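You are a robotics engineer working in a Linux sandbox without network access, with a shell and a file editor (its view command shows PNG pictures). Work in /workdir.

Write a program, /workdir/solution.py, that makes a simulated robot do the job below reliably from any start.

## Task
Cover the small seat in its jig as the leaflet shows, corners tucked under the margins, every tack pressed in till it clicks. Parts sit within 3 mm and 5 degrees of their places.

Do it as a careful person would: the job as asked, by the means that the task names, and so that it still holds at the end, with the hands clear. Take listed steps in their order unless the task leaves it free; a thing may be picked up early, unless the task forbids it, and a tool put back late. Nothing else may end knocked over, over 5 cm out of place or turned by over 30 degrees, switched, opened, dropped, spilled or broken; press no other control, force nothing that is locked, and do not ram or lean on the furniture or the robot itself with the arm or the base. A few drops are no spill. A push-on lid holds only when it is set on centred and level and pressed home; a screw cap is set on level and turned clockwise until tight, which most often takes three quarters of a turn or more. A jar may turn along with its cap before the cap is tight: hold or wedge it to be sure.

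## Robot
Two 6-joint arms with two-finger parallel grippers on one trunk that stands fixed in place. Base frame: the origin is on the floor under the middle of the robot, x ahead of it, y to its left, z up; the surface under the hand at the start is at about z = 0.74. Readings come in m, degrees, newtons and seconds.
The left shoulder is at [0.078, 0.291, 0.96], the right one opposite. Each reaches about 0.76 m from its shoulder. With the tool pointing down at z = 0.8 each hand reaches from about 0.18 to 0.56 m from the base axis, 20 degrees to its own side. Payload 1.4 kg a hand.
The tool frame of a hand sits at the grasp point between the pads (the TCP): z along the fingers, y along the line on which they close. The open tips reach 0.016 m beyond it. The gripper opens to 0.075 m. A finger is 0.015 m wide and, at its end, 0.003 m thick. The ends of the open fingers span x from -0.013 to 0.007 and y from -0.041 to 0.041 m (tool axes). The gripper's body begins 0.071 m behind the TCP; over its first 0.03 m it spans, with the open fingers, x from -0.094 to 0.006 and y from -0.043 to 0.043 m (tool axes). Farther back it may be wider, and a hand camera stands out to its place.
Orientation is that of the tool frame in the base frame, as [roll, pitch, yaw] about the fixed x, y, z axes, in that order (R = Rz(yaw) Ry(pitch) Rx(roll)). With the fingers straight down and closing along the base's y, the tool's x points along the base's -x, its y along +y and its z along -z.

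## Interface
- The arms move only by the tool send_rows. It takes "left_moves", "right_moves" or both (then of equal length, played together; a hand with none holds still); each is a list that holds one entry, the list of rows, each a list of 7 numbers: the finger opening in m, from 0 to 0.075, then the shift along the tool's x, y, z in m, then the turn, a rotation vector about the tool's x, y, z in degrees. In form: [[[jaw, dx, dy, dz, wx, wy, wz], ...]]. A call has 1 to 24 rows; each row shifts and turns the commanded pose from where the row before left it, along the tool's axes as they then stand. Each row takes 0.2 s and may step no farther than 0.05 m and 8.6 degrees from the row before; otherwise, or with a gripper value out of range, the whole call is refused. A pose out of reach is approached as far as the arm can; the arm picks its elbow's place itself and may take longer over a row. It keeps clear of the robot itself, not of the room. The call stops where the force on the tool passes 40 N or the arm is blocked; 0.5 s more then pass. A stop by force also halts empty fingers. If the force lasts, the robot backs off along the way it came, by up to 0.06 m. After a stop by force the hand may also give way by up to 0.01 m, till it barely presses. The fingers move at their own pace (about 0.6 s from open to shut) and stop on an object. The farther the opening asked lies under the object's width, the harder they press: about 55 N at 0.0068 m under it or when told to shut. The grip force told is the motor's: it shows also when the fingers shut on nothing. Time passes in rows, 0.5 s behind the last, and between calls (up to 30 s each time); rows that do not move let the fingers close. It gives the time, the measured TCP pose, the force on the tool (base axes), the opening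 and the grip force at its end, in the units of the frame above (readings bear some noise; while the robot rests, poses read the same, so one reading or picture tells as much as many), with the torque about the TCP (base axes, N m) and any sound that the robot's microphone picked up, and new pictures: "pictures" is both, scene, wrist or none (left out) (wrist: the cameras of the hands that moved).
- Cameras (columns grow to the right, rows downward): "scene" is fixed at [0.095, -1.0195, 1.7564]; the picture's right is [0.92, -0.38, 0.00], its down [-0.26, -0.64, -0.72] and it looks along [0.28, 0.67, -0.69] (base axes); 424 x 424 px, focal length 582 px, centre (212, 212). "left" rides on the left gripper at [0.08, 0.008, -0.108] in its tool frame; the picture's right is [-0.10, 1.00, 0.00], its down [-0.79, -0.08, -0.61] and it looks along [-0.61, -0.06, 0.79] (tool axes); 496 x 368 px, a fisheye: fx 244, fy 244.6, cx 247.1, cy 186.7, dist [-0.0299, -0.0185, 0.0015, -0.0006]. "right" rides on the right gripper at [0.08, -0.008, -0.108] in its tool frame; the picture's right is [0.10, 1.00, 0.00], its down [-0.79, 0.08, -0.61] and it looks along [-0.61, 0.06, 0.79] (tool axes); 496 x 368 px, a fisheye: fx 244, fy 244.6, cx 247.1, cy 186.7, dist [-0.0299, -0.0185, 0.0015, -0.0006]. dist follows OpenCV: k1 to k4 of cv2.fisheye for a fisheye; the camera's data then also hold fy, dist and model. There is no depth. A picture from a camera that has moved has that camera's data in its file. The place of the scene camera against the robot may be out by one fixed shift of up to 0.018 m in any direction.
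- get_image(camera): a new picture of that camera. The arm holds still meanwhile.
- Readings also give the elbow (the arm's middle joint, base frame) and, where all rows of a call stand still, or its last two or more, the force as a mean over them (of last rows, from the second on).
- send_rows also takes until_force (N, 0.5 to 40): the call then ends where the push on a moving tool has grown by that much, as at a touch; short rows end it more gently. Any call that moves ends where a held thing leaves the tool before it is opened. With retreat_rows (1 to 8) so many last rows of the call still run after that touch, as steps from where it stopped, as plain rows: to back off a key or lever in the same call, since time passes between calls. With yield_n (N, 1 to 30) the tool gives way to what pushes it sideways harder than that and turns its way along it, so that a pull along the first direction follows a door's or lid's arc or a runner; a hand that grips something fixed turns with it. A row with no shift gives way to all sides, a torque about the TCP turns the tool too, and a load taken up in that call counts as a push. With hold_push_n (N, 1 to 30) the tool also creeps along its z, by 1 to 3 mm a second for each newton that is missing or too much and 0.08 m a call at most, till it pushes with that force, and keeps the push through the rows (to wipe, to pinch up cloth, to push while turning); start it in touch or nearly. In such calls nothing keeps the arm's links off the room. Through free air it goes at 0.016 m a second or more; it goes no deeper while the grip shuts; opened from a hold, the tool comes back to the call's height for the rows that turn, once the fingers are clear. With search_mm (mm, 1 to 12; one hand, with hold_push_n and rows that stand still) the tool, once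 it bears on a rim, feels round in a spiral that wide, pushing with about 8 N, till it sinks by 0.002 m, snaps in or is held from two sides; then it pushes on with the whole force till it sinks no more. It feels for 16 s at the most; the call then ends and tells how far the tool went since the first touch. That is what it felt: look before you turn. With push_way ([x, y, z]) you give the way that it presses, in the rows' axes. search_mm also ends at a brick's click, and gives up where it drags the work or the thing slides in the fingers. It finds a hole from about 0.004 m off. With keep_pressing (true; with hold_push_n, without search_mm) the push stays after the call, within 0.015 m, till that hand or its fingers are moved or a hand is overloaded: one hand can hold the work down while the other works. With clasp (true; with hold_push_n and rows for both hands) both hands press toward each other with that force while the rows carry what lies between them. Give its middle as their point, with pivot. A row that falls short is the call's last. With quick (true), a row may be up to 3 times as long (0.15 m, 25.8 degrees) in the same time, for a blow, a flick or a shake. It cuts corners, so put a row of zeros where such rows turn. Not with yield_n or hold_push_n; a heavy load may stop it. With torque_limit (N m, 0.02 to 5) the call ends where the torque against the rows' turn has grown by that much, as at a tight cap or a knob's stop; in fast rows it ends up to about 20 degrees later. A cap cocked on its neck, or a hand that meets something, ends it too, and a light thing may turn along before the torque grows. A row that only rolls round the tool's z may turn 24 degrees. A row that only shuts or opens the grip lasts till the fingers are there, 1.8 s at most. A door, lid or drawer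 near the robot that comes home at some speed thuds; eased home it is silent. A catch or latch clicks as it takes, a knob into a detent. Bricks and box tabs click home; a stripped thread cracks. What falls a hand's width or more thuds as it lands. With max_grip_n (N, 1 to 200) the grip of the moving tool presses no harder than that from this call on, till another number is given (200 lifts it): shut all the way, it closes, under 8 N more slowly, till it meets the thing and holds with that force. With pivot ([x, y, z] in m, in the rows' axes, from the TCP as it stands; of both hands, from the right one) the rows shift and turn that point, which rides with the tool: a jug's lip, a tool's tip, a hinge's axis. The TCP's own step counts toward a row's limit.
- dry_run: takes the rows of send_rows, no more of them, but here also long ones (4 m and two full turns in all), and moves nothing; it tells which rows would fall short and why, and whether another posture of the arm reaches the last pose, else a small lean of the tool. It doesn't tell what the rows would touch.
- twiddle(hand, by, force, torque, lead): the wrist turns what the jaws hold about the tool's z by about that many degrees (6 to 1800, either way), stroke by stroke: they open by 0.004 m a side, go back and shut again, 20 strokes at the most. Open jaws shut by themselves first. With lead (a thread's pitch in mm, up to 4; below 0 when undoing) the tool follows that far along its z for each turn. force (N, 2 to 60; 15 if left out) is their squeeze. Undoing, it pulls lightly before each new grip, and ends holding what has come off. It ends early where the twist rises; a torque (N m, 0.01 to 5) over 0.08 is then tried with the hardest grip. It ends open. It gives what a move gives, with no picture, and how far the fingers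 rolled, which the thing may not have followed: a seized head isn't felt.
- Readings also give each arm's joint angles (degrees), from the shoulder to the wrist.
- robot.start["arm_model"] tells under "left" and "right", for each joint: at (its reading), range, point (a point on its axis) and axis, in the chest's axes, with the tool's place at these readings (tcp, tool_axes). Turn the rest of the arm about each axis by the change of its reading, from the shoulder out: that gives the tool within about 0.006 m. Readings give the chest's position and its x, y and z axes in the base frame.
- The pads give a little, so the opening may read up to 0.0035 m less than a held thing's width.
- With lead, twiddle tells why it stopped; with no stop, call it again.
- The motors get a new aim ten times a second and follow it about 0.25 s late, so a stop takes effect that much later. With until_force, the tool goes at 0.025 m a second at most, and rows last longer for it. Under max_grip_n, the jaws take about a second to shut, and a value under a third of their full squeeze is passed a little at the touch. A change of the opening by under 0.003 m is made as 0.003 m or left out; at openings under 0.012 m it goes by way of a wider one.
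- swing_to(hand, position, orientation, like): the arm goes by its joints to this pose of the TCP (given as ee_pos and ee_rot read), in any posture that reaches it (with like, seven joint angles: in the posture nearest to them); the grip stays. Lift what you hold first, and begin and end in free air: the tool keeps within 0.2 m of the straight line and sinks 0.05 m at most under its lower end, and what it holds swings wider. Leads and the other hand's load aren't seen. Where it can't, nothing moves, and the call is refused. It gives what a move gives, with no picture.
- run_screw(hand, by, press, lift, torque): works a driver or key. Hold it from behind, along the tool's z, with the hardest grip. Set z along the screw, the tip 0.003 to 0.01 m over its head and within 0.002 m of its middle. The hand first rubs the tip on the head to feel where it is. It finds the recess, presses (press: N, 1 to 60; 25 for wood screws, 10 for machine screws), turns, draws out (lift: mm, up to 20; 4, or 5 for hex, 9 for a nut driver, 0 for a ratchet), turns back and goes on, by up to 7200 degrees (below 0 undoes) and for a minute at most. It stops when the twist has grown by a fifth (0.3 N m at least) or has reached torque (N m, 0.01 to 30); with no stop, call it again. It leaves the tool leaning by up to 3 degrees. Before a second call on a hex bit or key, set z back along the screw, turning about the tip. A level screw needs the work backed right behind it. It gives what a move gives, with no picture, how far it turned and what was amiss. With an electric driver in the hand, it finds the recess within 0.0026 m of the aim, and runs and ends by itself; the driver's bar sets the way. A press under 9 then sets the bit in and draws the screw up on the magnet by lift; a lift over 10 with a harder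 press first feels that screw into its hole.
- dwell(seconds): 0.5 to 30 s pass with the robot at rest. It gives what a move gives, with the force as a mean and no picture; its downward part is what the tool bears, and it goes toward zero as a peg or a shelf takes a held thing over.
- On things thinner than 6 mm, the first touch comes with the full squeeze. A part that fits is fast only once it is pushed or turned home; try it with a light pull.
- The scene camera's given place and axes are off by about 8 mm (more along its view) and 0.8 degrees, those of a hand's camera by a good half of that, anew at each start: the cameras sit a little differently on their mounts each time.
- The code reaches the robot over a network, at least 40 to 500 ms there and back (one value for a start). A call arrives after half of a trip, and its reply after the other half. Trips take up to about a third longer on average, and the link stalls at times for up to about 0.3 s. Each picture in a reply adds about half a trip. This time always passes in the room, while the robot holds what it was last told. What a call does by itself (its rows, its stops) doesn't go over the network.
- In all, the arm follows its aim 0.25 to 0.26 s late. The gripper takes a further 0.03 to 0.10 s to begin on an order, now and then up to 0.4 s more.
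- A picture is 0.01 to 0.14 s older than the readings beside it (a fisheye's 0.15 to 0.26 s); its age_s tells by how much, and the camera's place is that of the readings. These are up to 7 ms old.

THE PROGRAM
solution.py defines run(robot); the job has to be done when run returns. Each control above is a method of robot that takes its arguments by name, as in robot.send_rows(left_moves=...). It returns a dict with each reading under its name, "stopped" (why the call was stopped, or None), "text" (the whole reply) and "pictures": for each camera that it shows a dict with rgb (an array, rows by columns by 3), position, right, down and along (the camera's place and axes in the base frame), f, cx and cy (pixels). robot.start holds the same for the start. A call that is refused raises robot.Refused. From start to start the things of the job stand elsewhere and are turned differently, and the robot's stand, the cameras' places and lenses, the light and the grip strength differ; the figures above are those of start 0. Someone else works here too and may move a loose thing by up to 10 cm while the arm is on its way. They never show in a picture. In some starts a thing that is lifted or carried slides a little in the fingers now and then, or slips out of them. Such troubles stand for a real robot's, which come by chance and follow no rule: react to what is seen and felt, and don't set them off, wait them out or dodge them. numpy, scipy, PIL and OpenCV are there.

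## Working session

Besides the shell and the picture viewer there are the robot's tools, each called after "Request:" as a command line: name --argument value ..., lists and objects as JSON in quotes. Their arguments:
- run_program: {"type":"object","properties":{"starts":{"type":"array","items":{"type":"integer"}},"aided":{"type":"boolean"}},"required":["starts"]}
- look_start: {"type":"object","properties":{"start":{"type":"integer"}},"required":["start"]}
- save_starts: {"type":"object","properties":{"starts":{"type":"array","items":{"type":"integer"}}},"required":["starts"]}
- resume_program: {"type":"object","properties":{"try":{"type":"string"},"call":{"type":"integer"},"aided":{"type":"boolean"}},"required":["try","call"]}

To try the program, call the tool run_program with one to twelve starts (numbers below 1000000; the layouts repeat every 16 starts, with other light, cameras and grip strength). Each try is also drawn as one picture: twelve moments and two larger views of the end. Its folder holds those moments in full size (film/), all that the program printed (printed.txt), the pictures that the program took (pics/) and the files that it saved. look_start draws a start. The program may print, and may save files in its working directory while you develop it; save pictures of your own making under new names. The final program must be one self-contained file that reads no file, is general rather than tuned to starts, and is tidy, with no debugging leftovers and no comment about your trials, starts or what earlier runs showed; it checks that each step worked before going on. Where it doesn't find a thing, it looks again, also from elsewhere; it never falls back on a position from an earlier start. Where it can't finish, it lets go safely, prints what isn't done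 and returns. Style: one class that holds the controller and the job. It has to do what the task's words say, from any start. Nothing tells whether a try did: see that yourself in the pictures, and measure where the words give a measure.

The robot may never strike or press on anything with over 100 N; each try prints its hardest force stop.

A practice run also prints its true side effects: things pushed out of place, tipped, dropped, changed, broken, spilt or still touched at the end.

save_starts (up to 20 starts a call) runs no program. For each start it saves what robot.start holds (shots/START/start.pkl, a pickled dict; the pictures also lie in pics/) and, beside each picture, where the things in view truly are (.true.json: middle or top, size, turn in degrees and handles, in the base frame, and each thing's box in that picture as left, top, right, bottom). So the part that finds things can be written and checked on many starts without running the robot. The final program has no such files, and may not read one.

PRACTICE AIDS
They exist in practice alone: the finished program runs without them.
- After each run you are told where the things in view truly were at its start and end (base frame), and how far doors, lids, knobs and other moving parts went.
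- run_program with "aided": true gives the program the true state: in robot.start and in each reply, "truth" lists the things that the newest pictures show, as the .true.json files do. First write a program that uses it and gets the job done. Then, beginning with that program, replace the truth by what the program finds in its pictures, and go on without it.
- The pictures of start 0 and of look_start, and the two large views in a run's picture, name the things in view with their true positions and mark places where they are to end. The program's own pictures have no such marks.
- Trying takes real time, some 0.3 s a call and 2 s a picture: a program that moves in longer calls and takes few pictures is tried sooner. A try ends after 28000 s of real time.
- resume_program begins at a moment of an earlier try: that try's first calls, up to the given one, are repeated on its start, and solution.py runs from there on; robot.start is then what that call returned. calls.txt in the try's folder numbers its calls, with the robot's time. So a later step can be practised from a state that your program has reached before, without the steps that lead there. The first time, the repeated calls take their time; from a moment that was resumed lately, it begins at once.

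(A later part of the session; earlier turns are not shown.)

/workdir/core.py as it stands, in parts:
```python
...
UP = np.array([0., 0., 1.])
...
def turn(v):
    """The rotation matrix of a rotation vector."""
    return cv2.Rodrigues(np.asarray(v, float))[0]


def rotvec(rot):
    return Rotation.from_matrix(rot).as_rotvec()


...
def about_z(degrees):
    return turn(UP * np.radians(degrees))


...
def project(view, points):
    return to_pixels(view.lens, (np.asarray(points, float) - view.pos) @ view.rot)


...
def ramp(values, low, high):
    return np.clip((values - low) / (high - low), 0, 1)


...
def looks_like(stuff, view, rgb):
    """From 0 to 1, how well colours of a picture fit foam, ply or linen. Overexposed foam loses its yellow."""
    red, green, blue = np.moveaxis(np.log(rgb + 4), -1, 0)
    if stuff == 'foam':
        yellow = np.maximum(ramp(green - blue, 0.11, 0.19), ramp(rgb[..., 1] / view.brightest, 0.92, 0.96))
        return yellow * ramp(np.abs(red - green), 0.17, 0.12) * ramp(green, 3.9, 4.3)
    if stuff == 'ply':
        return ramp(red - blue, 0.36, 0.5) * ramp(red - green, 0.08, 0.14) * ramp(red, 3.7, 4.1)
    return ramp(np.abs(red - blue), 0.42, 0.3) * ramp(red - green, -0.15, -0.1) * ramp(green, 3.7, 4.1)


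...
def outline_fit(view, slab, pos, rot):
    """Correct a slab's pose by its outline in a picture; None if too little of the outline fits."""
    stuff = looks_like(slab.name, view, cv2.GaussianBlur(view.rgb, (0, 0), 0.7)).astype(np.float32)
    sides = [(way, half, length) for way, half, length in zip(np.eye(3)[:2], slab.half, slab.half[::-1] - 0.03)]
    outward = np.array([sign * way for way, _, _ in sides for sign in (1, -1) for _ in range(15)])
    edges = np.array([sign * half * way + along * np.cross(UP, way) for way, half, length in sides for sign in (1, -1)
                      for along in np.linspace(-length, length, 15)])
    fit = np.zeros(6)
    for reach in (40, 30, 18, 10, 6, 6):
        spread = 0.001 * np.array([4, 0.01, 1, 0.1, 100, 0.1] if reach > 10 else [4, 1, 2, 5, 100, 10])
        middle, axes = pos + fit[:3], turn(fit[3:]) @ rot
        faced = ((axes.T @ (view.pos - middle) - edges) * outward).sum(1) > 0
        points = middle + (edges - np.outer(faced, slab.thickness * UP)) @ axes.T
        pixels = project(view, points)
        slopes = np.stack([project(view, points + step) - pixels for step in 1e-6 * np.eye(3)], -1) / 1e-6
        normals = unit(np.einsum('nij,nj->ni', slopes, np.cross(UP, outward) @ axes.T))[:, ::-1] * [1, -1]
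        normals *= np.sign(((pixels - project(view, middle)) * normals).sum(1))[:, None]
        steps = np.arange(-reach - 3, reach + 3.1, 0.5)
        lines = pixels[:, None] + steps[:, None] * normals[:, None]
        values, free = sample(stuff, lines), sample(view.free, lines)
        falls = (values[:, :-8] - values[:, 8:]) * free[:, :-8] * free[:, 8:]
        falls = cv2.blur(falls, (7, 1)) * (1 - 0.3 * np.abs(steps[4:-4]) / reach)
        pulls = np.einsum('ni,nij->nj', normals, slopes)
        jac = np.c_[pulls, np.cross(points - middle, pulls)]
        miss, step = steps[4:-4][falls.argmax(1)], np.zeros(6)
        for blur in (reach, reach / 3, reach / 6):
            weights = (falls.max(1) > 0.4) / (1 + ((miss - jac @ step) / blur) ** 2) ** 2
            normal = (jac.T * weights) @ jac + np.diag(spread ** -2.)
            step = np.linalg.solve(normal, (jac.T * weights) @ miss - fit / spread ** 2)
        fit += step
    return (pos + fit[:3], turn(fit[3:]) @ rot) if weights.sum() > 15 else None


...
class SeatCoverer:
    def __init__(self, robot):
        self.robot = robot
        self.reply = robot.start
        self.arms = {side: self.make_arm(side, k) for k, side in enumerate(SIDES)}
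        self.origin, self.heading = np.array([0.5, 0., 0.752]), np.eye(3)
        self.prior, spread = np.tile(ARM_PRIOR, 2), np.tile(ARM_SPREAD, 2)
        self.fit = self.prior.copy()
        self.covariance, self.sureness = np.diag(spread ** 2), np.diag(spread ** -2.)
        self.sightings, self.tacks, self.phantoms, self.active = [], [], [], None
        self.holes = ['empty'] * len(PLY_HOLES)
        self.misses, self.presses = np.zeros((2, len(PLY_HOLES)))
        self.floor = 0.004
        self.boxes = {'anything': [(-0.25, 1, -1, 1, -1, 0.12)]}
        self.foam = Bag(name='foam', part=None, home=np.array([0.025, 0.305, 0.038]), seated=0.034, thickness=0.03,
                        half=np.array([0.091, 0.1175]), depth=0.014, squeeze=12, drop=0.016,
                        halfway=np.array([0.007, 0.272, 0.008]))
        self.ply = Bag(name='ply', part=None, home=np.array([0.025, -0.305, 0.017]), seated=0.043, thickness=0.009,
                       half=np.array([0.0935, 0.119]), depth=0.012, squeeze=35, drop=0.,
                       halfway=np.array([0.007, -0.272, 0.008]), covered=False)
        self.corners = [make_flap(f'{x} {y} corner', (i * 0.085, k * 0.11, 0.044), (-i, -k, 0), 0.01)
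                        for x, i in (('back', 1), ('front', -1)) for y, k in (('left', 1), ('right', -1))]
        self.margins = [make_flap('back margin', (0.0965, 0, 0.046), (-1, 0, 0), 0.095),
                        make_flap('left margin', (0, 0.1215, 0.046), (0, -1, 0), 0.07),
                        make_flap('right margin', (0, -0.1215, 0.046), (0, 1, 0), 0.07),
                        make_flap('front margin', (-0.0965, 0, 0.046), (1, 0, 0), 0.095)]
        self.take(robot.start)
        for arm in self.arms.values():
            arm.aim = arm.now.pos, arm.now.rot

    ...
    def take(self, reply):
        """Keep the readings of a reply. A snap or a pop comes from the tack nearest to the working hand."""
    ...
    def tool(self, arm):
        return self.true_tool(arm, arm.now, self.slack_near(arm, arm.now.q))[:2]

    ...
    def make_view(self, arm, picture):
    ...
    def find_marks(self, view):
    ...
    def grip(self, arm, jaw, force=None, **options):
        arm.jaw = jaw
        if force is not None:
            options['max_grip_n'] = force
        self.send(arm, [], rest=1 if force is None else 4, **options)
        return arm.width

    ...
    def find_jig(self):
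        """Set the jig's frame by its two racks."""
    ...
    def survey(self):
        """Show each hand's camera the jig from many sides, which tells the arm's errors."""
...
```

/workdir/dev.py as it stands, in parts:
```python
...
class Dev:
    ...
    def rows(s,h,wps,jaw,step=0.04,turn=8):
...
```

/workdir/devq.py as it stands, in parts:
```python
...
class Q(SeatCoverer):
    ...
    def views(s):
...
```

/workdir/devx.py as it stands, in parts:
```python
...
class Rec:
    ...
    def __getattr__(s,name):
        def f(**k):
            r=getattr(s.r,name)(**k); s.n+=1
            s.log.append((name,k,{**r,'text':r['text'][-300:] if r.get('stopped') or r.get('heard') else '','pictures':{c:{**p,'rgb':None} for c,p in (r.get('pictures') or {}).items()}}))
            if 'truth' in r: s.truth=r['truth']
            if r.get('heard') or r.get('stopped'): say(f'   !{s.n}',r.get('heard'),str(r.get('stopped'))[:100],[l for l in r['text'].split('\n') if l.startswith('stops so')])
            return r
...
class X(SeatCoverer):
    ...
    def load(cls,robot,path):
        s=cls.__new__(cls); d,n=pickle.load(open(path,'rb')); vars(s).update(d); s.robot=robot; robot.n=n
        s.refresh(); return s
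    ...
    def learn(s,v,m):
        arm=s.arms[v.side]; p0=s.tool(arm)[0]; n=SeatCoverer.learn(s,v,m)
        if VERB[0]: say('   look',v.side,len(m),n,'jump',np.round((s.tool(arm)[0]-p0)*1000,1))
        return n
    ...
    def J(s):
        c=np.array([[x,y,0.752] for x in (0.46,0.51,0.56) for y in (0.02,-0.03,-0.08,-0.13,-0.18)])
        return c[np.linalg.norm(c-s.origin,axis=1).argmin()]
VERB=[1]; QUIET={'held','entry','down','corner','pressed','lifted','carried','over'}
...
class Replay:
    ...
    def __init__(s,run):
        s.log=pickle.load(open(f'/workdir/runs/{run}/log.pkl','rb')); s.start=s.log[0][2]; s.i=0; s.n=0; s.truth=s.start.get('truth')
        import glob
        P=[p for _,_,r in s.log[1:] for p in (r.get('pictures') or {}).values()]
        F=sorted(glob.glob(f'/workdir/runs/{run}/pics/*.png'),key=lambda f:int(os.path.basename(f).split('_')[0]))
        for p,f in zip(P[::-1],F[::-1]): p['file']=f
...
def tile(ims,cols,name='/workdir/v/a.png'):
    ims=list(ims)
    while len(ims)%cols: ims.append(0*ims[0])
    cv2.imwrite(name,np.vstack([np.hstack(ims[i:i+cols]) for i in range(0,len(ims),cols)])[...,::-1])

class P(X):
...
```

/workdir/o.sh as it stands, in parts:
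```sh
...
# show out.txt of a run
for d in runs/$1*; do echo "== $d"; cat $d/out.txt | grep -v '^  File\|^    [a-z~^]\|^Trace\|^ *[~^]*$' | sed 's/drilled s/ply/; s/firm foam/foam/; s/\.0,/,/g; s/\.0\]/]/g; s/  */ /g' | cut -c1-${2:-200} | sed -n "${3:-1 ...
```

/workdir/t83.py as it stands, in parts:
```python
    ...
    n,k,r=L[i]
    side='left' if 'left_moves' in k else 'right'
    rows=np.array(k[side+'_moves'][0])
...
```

View /workdir/v/a.png

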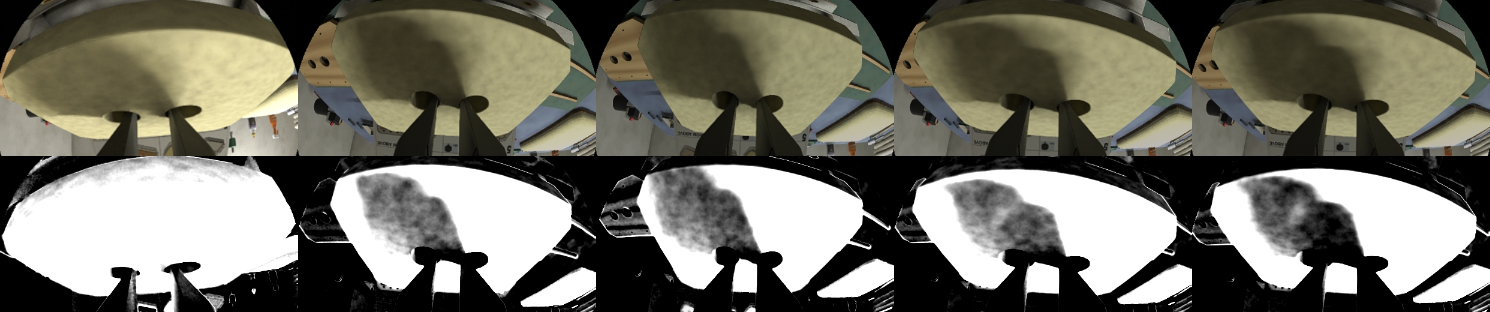

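```bash
cd /workdir && cat > t106.py <<'E'
from devx import *
import glob
carries=[]
for d in sorted(glob.glob('runs/05[1279]_*')+glob.glob('runs/06[0189]_*')):
    if not os.path.exists(d+'/log.pkl'): continue
    try:
        R=Replay(d[5:]); 
        if R.start['time_s']>1 or not R.start.get('truth'): continue
        s=P(R); VERB[0]=0; s.note=lambda *a:None
        s.find_jig(); s.survey(); s.foam.part=s.ply.part=None
        for f in s.margins: f.part=None
        cur=None; truth={}; n=0
        for i in range(R.i+1,min(len(R.log),175)):
            name,k,rep=R.log[i]; s.take(rep)
            for t in rep.get('truth') or []:
                for nm in ('firm foam','seat ply'):
                    if nm in t['name']: truth[nm.split()[1]]=t
            side='left' if 'left_moves' in k else 'right'; arm=s.arms[side]
            if k.get('max_grip_n') in (12,35) and 0.018<arm.width<0.05:
                slab=s.foam if k['max_grip_n']==12 else s.ply; t=truth[slab.name]; p,r=s.tool(arm)
                top=np.array(t['centre'])-s.J()+slab.thickness/2*UP
                cur=Bag(run=d[5:],slab=slab,held=Bag(pos=r.T@(top-p),rot=r.T@about_z(t['yaw']%180-90)),views=[]) if t['tilt']<2 else None
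                if cur: carries.append(cur)
            elif arm.width>0.05 or arm.width<0.015: cur=None
            if rep.get('pictures') and not (i+1<len(R.log) and R.log[i+1][1].get('pictures')):
                p=rep['pictures'][side]; v=s.make_view(arm,{**p,'rgb':cv2.imread(p['file'])[...,::-1].copy()})
                if cur is None: s.learn(v,s.find_marks(v))
                else:
                    t=truth[cur.slab.name]; v.true=np.array(t['centre'])-s.J(); v.tilt=t['tilt']; v.n=i; v.rgb=v.rgb.astype(np.float16); cur.views.append(v); n+=1
        print(d[5:],n,end='; ',flush=True)
    except Exception as e: print(d,repr(e)[:80])
pickle.dump(carries,open('carries.pkl','wb')); print(len(carries))
E
python t106.py
cat > t107.py <<'E'
from devx import *
import copy
C=pickle.load(open('carries.pkl','rb')); res={'foam':[],'ply':[]}; ims=[]
for c in C:
    held=copy.deepcopy(c.held); e=None
    for v in c.views:
        v.rgb=v.rgb.astype(np.float32); pos,rot=v.tool_pos,v.tool_rot
        fit=outline_fit(v,c.slab,pos+rot@held.pos,rot@held.rot)
        if fit is not None:
            shift, spin = rot.T @ (fit[0] - pos) - held.pos, rotvec(rot.T @ fit[1] @ held.rot.T)
            trust = 1 if np.linalg.norm(shift) > 0.003 else 0.6
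            held.pos, held.rot = held.pos + trust * shift, turn(trust * spin) @ held.rot
        R=rot@held.rot; e=1000*(pos+rot@held.pos-c.slab.thickness/2*R[:,2]-v.true); dt=np.degrees(np.arccos(R[2,2]))-v.tilt
    if e is None or len(c.views)<3: continue
    res[c.slab.name].append(np.r_[e,dt])
    if np.abs(e[:2]).max()>3 or abs(dt)>2.5 or fit is None:
        print(c.run,v.n,v.side,c.slab.name,e.round(1),round(dt,1),'nofit' if fit is None else '')
        st=looks_like(c.slab.name,v,cv2.GaussianBlur(v.rgb,(0,0),0.7))
        ims.append(cv2.resize(np.vstack([v.rgb.clip(0,255)[:260],255*np.dstack([st]*3)[:260]]).astype(np.uint8),None,fx=0.55,fy=0.55))
for k,r in res.items(): r=np.array(r); print(k,len(r),'median',np.median(r,0).round(2),'sd',r.std(0).round(2))
if ims: tile(ims[:10],5)
E
python t107.py
```

```text
051_start10 6; 051_start15 7; 051_start2 0; 051_start3 7; 051_start9 7; 051_start904 7; 051_start909 0; 051_start913 7; 052_start1 7; 052_start12 7; 052_start14 7; 052_start2 7; 052_start4 10; 052_start6 6; 052_start7 6; 052_start909 7; 052_start924 7; 052_start925 7; 057_start100 10; 057_start102 7; 057_start110 5; 057_start112 10; 060_start144 7; 060_start145 7; 060_start161 7; 060_start173 7; 061_start144 8; 061_start145 7; 061_start164 10; 061_start166 7; 061_start174 6; 068_start145 6; 068_start173 7; 068_start301 7; 068_start305 7; 069_start173 11; 069_start305 13; 86
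051_start3 56 left foam [  9.2  -1.4 -11.5] 0.7 
052_start12 67 left foam [ 4.5 -1.6 -7.2] 0.2 
052_start909 55 left foam [ 11.8  -1.6 -16.9] 0.7 
052_start924 55 left foam [-4.5 -1.7 -0.8] 1.2 
060_start173 54 left foam [  8.9  -1.7 -14.7] -0.3 
069_start173 56 left foam [  8.   -1.  -15.2] 0.3 
069_start305 80 right foam [ 19.3   1.2 -22.5] -1.4 
069_start305 128 right foam [12.4 -0.7 -0.2] -0.2 
069_start305 146 right foam [12.2  0.2  0.1] -0.6 
foam 43 median [-0.2  -0.    0.46  0.22] sd [4.82 1.05 5.61 0.48]
ply 33 median [ 0.86 -0.91  0.26  0.22] sd [0.58 0.9  0.59 0.52]
```

View /workdir/v/a.png

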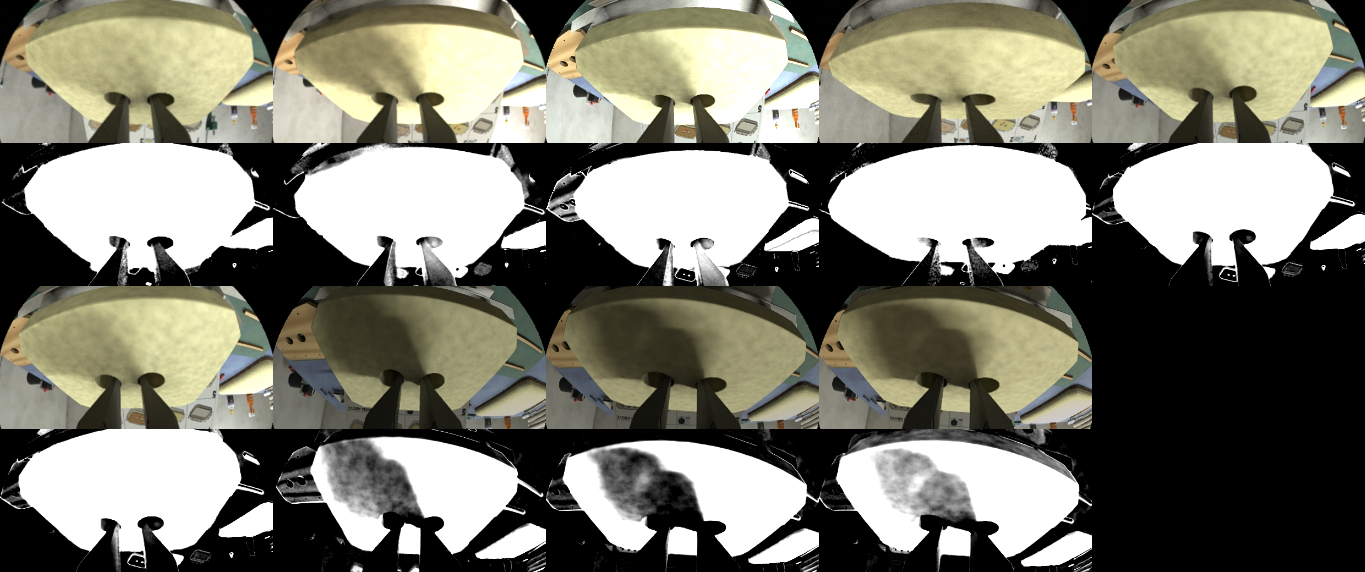

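```bash
cd /workdir && python - <<'E'
s=open('core.py').read()
a="return yellow * ramp(np.abs(red - green), 0.17, 0.12) * ramp(green, 3.9, 4.3)"
assert a in s
s=s.replace(a,"return yellow * ramp(np.abs(red - green), 0.17, 0.12) * ramp(green, 3.1, 3.5)")
open('core.py','w').write(s)
E
cat > t108.py <<'E'
from devx import *
import copy
C=pickle.load(open('carries.pkl','rb')); rows=[]
for c in C:
    if c.slab.name!='foam' or len(c.views)<2: continue
    L=pickle.load(open(f'runs/{c.run}/log.pkl','rb'))
    v=c.views[-1]; v.rgb=v.rgb.astype(np.float32); best=[]
    for k in np.arange(0.8,1.03,0.02):
        slab=copy.copy(c.slab); slab.half=c.slab.half*[1,k]; pos=v.tool_pos+v.tool_rot@c.held.pos; rot=v.tool_rot@c.held.rot
        for _ in range(2):
            fit=outline_fit(v,slab,pos,rot)
            if fit: pos,rot=fit
        if fit: best.append((k,1000*(pos-0.015*rot[:,2]-v.true)))
    if best:
        k,e=min(best,key=lambda b:abs(b[1][2]))
        rows.append((v.width,c.run,v.side[0],round(k,2),e.round(1),[round(L[u.n][2][u.side+'_grip_force'],1) for u in c.views],[u.width for u in c.views]))
for r in sorted(rows,key=lambda r:r[0])[:24]: print(*r)
print([(r[0],r[3],r[5][-1]) for r in sorted(rows,key=lambda r:r[0])[24:]])
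E
python t108.py
```

```text
0.021 069_start305 r 0.8 [-0.2 -1.  -3.5] [14.4, 9.5, 8.9, 8.6] [0.0238, 0.0213, 0.021, 0.021]
0.0222 052_start909 l 0.8 [ 2.2 -0.1 -1.8] [9.9, 8.1, 10.2] [0.0303, 0.0234, 0.0222]
0.0226 060_start173 l 0.82 [ 1.8  0.7 -0.5] [11.2, 6.8, 7.8] [0.0285, 0.0246, 0.0226]
0.0234 069_start173 l 0.8 [-0.3  1.5  0.5] [9.9, 7.1, 7.2] [0.0254, 0.0234, 0.0234]
0.0239 051_start3 l 0.82 [ 1.7 -0.2  0.2] [10.7, 8.5, 7.4] [0.0273, 0.0242, 0.0239]
0.0258 052_start12 l 0.88 [-1.1 -0.4  0.1] [10.3, 10.1, 7.3] [0.031, 0.031, 0.0258]
0.0275 052_start4 r 1.0 [-0.9 -1.8  0.3] [8.4, 8.0, 7.2] [0.0275, 0.0275, 0.0275]
0.0275 052_start924 l 0.98 [-5.3 -1.  -0.2] [13.0, 13.0, 12.8] [0.0275, 0.0275, 0.0275]
0.0287 068_start301 l 1.02 [ 0.5  0.1 -0.6] [12.3, 12.3, 12.1] [0.0287, 0.0287, 0.0287]
0.0294 061_start164 r 1.02 [-0.8  0.1  0.4] [13.3, 13.0, 12.5] [0.0294, 0.0294, 0.0294]
0.0294 061_start166 l 1.0 [-0.1  0.7  0.1] [10.5, 11.0, 10.4] [0.0295, 0.0294, 0.0294]
0.0295 060_start145 l 1.02 [-0.5 -0.4 -0.3] [10.1, 10.2, 10.3] [0.0297, 0.0295, 0.0295]
0.0295 061_start145 l 1.02 [ 0.5  1.2 -0.4] [9.2, 9.1, 9.1] [0.0295, 0.0295, 0.0295]
0.0296 068_start173 l 1.02 [ 0.9  1.  -0. ] [7.9, 7.4, 7.7] [0.0296, 0.0296, 0.0296]
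0.0296 069_start173 r 1.02 [-1.2 -1.1 -0.3] [9.4, 9.7] [0.0296, 0.0296]
0.0299 051_start15 l 1.02 [-0.   0.5 -0.3] [12.6, 13.0, 12.5] [0.0299, 0.0299, 0.0299]
0.0299 052_start4 l 1.02 [-0.6  1.5 -0.6] [11.0, 11.1, 10.8] [0.0299, 0.0299, 0.0299]
0.0299 052_start7 l 1.0 [-0.7 -1.1 -0. ] [10.7, 10.1, 10.7] [0.0302, 0.0299, 0.0299]
0.03 057_start112 r 1.0 [-1.3 -0.2  0.2] [11.2, 11.2, 10.9] [0.0302, 0.0302, 0.03]
0.03 068_start145 l 1.0 [-0.4  0.2 -0.2] [10.6, 10.9, 10.5] [0.03, 0.03, 0.03]
0.03 069_start173 r 1.02 [-0.   1.3 -0.1] [10.4, 10.2, 9.7] [0.03, 0.03, 0.03]
0.03 069_start305 r 1.0 [-0.8 -0.7 -0.1] [9.0, 9.3, 8.8] [0.03, 0.03, 0.03]
0.0301 057_start100 r 1.02 [-0.7  0.6 -0.5] [7.5, 10.2, 10.3] [0.0304, 0.0301, 0.0301]
0.0301 061_start164 l 1.0 [-1.7 -0.1  0.3] [11.8, 11.6, 11.3] [0.0301, 0.0301, 0.0301]
[(0.0304, np.float64(1.02), 11.6), (0.0304, np.float64(1.0), 11.9), (0.0304, np.float64(1.0), 12.0), (0.0304, np.float64(1.02), 10.5), (0.0304, np.float64(1.0), 11.0), (0.0305, np.float64(1.0), 8.6), (0.0307, np.float64(1.02), 12.5), (0.0307, np.float64(1.0), 11.3), (0.0307, np.float64(1.02), 11.0), (0.0308, np.float64(1.0), 10.4), (0.031, np.float64(1.02), 12.4), (0.031, np.float64(1.0), 12.6), (0.0311, np.float64(1.02), 10.5), (0.0312, np.float64(1.0), 7.3), (0.0313, np.float64(0.98), 7.2), (0.0315, np.float64(1.02), 7.8), (0.0315, np.float64(1.02), 8.0), (0.0316, np.float64(1.02), 9.0), (0.0316, np.float64(1.02), 7.5), (0.0333, np.float64(1.02), 10.7)]
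```

```bash
cd /workdir && python - <<'E'
s=open('core.py').read()
def rep(a,b):
    global s
    assert s.count(a)==1,(s.count(a),a)
    s=s.replace(a,b)
rep('''    """Correct a slab's pose by its outline in a picture; None if too little of the outline fits."""
''','''    """Correct a held slab's pose by its outline in a picture; None if too little of the outline fits.

    Foam that gives in the pinch grows narrower as a whole, about as much as the fingers close.
    """
    narrowed = min(view.width / slab.unsquashed, 1)
''')
rep("""    fit = np.zeros(6)
    for reach in (40, 30, 18, 10, 6, 6):
        spread = 0.001 * np.array([4, 0.01, 1, 0.1, 100, 0.1] if reach > 10 else [4, 1, 2, 5, 100, 10])
        middle, axes = pos + fit[:3], turn(fit[3:]) @ rot
        faced = ((axes.T @ (view.pos - middle) - edges) * outward).sum(1) > 0
        points = middle + (edges - np.outer(faced, slab.thickness * UP)) @ axes.T
""","""    fit = np.zeros(7)
    for reach in (40, 30, 18, 10, 6, 6):
        spread = 0.001 * np.r_[[4, 0.01, 1, 0.1, 100, 0.1] if reach > 10 else [4, 1, 2, 5, 100, 10],
                               50 if narrowed < 1 else 0.1]
        middle, axes = pos + fit[:3], turn(fit[3:6]) @ rot
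        faced = ((axes.T @ (view.pos - middle) - edges) * outward).sum(1) > 0
        points = middle + (edges * [1, narrowed + fit[6], 1] - np.outer(faced, slab.thickness * UP)) @ axes.T
""")
rep("""        jac = np.c_[pulls, np.cross(points - middle, pulls)]
        miss, step = steps[4:-4][falls.argmax(1)], np.zeros(6)
""","""        jac = np.c_[pulls, np.cross(points - middle, pulls), edges[:, 1] * (pulls @ axes[:, 1])]
        miss, step = steps[4:-4][falls.argmax(1)], np.zeros(7)
""")
rep("return (pos + fit[:3], turn(fit[3:]) @ rot) if weights","return (pos + fit[:3], turn(fit[3:6]) @ rot) if weights")
rep("depth=0.014, squeeze=12, drop=0.016,","depth=0.014, squeeze=12, unsquashed=0.0285, drop=0.016,")
rep("depth=0.012, squeeze=35, drop=0.,","depth=0.012, squeeze=35, unsquashed=0.015, drop=0.,")
open('core.py','w').write(s)
E
sed -i 's/^    held=copy.deepcopy(c.held); e=None/    held=copy.deepcopy(c.held); e=None; c.slab.unsquashed={"foam":0.0285,"ply":0.015}[c.slab.name]/' t107.py; python t107.py
```

```text
052_start924 55 left foam [-5.3 -1.4 -0.1] 0.9 
foam 43 median [-0.52  0.14  0.85  0.14] sd [1.05 0.92 0.87 0.49]
ply 33 median [ 0.86 -0.91  0.26  0.22] sd [0.59 0.9  0.59 0.52]
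```

```bash
cd /workdir && cat > t109.py <<'E'
from devx import *
import copy
C=pickle.load(open('carries.pkl','rb')); ims=[]
c=[c for c in C if c.run=='052_start924' and c.slab.name=='foam'][0]; c.slab.unsquashed=0.0285
held=copy.deepcopy(c.held)
def draw(im,v,pos,rot,col):
    P=np.array([(1,1),(1,-1),(-1,-1),(-1,1),(1,1)])*c.slab.half
    for z in (0,-0.03):
        Q=np.vstack([np.linspace(np.r_[a,z],np.r_[b,z],30) for a,b in zip(P,P[1:])])
        cv2.polylines(im,[project(v,pos+Q@rot.T).round().astype(np.int32)],False,col)
for v in c.views:
    v.rgb=v.rgb.astype(np.float32); pos,rot=v.tool_pos,v.tool_rot
    fit=outline_fit(v,c.slab,pos+rot@held.pos,rot@held.rot); im=v.rgb.clip(0,255).astype(np.uint8).copy()
    if fit:
        draw(im,v,*fit,(255,0,0)); print(v.n,v.width,(1000*(fit[0]-0.015*fit[1][:,2]-v.true)).round(1),np.degrees(rotvec(fit[1])).round(1),v.tilt,(1000*(pos+rot@held.pos-0.015*fit[1][:,2]-v.true)).round(1))
        held.pos,held.rot=rot.T@(fit[0]-pos),rot.T@fit[1]
    st=looks_like('foam',v,cv2.GaussianBlur(v.rgb,(0,0),0.7))
    ims.append(np.vstack([im[:260],(255*np.dstack([st,st,st*v.free])[:260]).astype(np.uint8)]))
tile(ims,3)
E
python t109.py
```

```text
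51 0.0275 [-5.7 -1.5  1.4] [ 0.4  0.6 -0.8] 1 [ 1.  -1.8  1.2]
53 0.0275 [-5.4 -1.2 -0.9] [  0.2 -11.7   0. ] 11 [-5.8 -1.3 -0.7]
55 0.0275 [-5.3 -1.4 -0.1] [  0.4 -11.8   0.1] 11 [-5.2 -1.4 -0.2]
```

View /workdir/v/a.png

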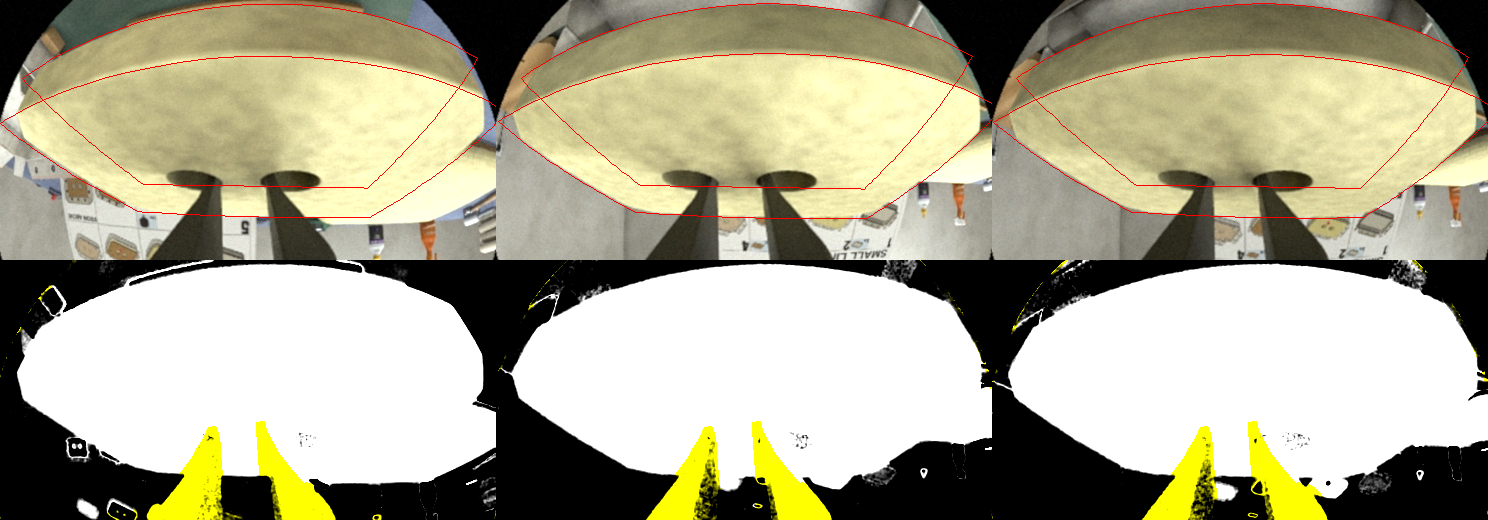

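```bash
cd /workdir && ls && wc -l core.py && diff core.py old_core16.py | head -150
```

```text
__pycache__
a1.txt
a2.txt
a3.txt
alltacks.pkl
alt
alt2
build.py
cal1.py
cal2.py
carries.pkl
ck.txt
core.py
dbg.py
dbg2.py
dev.py
dev_c.py
dev_full.py
dev_hang.py
dev_slab.py
devq.py
devx.py
ds
edge.pkl
endtile.png
endtile.py
final_v1.py
final_v2.py
final_v3.py
final_v4.py
final_v5.py
final_v6.py
jl.py
kin.py
lg.py
lg2.py
lies_new.txt
mk.py
mont.py
o.sh
old_core1.py
old_core10.py
old_core11.py
old_core12.py
old_core13.py
old_core14.py
old_core15.py
old_core16.py
old_core2.py
old_core3.py
old_core4.py
old_core5.py
old_core6.py
old_core7.py
old_core8.py
old_core9.py
phantoms.pkl
pics
pv.py
q211.pkl
q227.pkl
q235.pkl
q259.pkl
q305.pkl
reach.py
runs
shots
so.sh
solution.py
start0
t1.py
t10.py
t100.py
t101.py
t102.py
t103.py
t104.py
t105.py
t106.py
t107.py
t108.py
t109.py
t11.py
t12.py
t13.py
t14.py
t15.py
t16.py
t17.py
t18.py
t19.py
t2.py
t20.py
t21.py
t22.py
t23.py
t24.py
t25.py
t26.py
t27.py
t28.py
t29.py
t3.py
t30.py
t31.py
t32.py
t33.py
t34.py
t35.py
t36.py
t37.py
t38.py
t39.py
t4.py
t40.py
t41.py
t42.py
t43.py
t44.py
t45.py
t46.py
t47.py
t48.py
t49.py
t5.py
t50.py
t51.py
t52.py
t53.py
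t53.sh
t54.py
t55.py
t56.py
t57.py
t58.py
t59.py
t6.py
t60.py
t61.py
t62.py
t63.py
t64.py
t65.py
t7.py
t70.py
t71.py
t72.py
t73.py
t74.py
t75.py
t76.py
t77.py
t78.py
t79.py
t8.py
t80.py
t81.py
t82.py
t83.py
t84.py
t85.py
t86.py
t87.py
t88.py
t89.py
t9.py
t90.py
t91.py
t92.py
t93.py
t94.py
t95.py
t96.py
t97.py
t98.py
t99.py
tr.sh
v
v37.pkl
var1
var2
var3
var4
var5
vis.py
2039 core.py
274c274
<         return yellow * ramp(np.abs(red - green), 0.17, 0.12) * ramp(green, 3.1, 3.5)
---
>         return yellow * ramp(np.abs(red - green), 0.17, 0.12) * ramp(green, 3.9, 4.3)
327,331c327
<     """Correct a held slab's pose by its outline in a picture; None if too little of the outline fits.
< 
<     Foam that gives in the pinch grows narrower as a whole, about as much as the fingers close.
<     """
<     narrowed = min(view.width / slab.unsquashed, 1)
---
>     """Correct a slab's pose by its outline in a picture; None if too little of the outline fits."""
337c333
<     fit = np.zeros(7)
---
>     fit = np.zeros(6)
339,341c335,336
<         spread = 0.001 * np.r_[[4, 0.01, 1, 0.1, 100, 0.1] if reach > 10 else [4, 1, 2, 5, 100, 10],
<                                50 if narrowed < 1 else 0.1]
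<         middle, axes = pos + fit[:3], turn(fit[3:6]) @ rot
---
>         spread = 0.001 * np.array([4, 0.01, 1, 0.1, 100, 0.1] if reach > 10 else [4, 1, 2, 5, 100, 10])
>         middle, axes = pos + fit[:3], turn(fit[3:]) @ rot
343c338
<         points = middle + (edges * [1, narrowed + fit[6], 1] - np.outer(faced, slab.thickness * UP)) @ axes.T
---
>         points = middle + (edges - np.outer(faced, slab.thickness * UP)) @ axes.T
354,355c349,350
<         jac = np.c_[pulls, np.cross(points - middle, pulls), edges[:, 1] * (pulls @ axes[:, 1])]
<         miss, step = steps[4:-4][falls.argmax(1)], np.zeros(7)
---
>         jac = np.c_[pulls, np.cross(points - middle, pulls)]
>         miss, step = steps[4:-4][falls.argmax(1)], np.zeros(6)
361c356
<     return (pos + fit[:3], turn(fit[3:6]) @ rot) if weights.sum() > 15 else None
---
>     return (pos + fit[:3], turn(fit[3:]) @ rot) if weights.sum() > 15 else None
470,471c465
<         self.holes = ['empty'] * len(PLY_HOLES)
<         self.misses, self.presses = np.zeros((2, len(PLY_HOLES)))
---
>         self.holes, self.misses = ['empty'] * len(PLY_HOLES), np.zeros(len(PLY_HOLES))
475c469
<                         half=np.array([0.091, 0.1175]), depth=0.014, squeeze=12, unsquashed=0.0285, drop=0.016,
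---
>                         half=np.array([0.091, 0.1175]), depth=0.014, squeeze=12, drop=0.016,
478c472
<                        half=np.array([0.0935, 0.119]), depth=0.012, squeeze=35, unsquashed=0.015, drop=0.,
---
>                        half=np.array([0.0935, 0.119]), depth=0.012, squeeze=35, drop=0.,
834,835c828
<         at_edge = (view.inside > -0.003) & (view.inside < 0.008)
<         pale = np.minimum(ramp(streaks(blue), 0.1, 0.42), ramp(streaks(red), 0.05, 0.3) + ~at_edge)
---
>         pale = np.minimum(ramp(streaks(blue), 0.1, 0.42), ramp(streaks(red), 0.05, 0.3) + (view.inside > 0.008))
857c850
<         patch.head = free * np.clip(2 * head - 1, 1.5 * hidden - 1, 0.5 + 0.5 * on_table) / 180
---
>         patch.head = free * np.clip(2 * head - 1, hidden - 1., 0.5 + 0.5 * on_table) / 180
905c898
<             if patch.seen < (0.9 if ground == RIM and like is None else 0.3):
---
>             if patch.seen < 0.3:
1104,1107c1097
<         """Joint angles for a pose lifted to a level, drawn in if it is out of reach there.
< 
<         A tack is carried well inside the table's edge, so that it stays on the table should it fall.
<         """
---
>         """Joint angles for a pose lifted to a level, drawn in if it is out of reach there."""
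1109d1098
<         place = np.maximum(pos, [-1 if arm.held is None else TABLE_EDGE + 0.09, -1, level])
1111c1100
<             goal = self.posture(arm, place + back * inward, rot)
---
>             goal = self.posture(arm, np.r_[pos[:2], max(pos[2], level)] + back * inward, rot)
1334c1323
<                 for arm in self.arms.values() for pitch in (0, 10, 18, 25, 28, 31, 33, 37, 41, 46)
---
>                 for arm in self.arms.values() for pitch in (0, 10, 18, 25, 28, 31, 33)
1593d1581
<             drawback, middle = {'head': (0, 0), 'pin': (0.9, 0.012), 'ends': (1.5, 0.007)}[kind]
1602,1603c1590,1591
<                     merit = (1000 * min(gap, 0.0035) - drawback - abs(pitch - 5) / 60
<                              - 150 * (abs(along - middle) + abs(ahead)) - 50 * abs(aside) + 20 * jaw)
---
>                     merit = (1000 * min(gap, 0.0035) - {'head': 0, 'pin': 1.2, 'ends': 1.5}[kind] - abs(pitch - 5) / 60
>                              - 150 * (abs(along) * (kind == 'head') + abs(ahead)) - 50 * abs(aside) + 20 * jaw)
1906a1895
>             self.misses[index] += 1
1941d1929
<         """Stand and press one tack after another. A press that keeps failing waits till no tack lies about."""
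1944,1946d1931
<             filled = 'empty' not in self.holes
<             if filled:
<                 self.tacks = []
1948,1949c1933
<             standing = [i for i, state in enumerate(self.holes)
<                         if state == 'standing' and self.presses[i] < (9 if filled else 3)]
---
>             standing = [i for i, state in enumerate(self.holes) if state == 'standing' and self.misses[i] < 4]
1954d1937
<                     self.presses[standing[0]] += 1
1956c1939
<                 elif filled:
---
>                 elif 'empty' not in self.holes:
```

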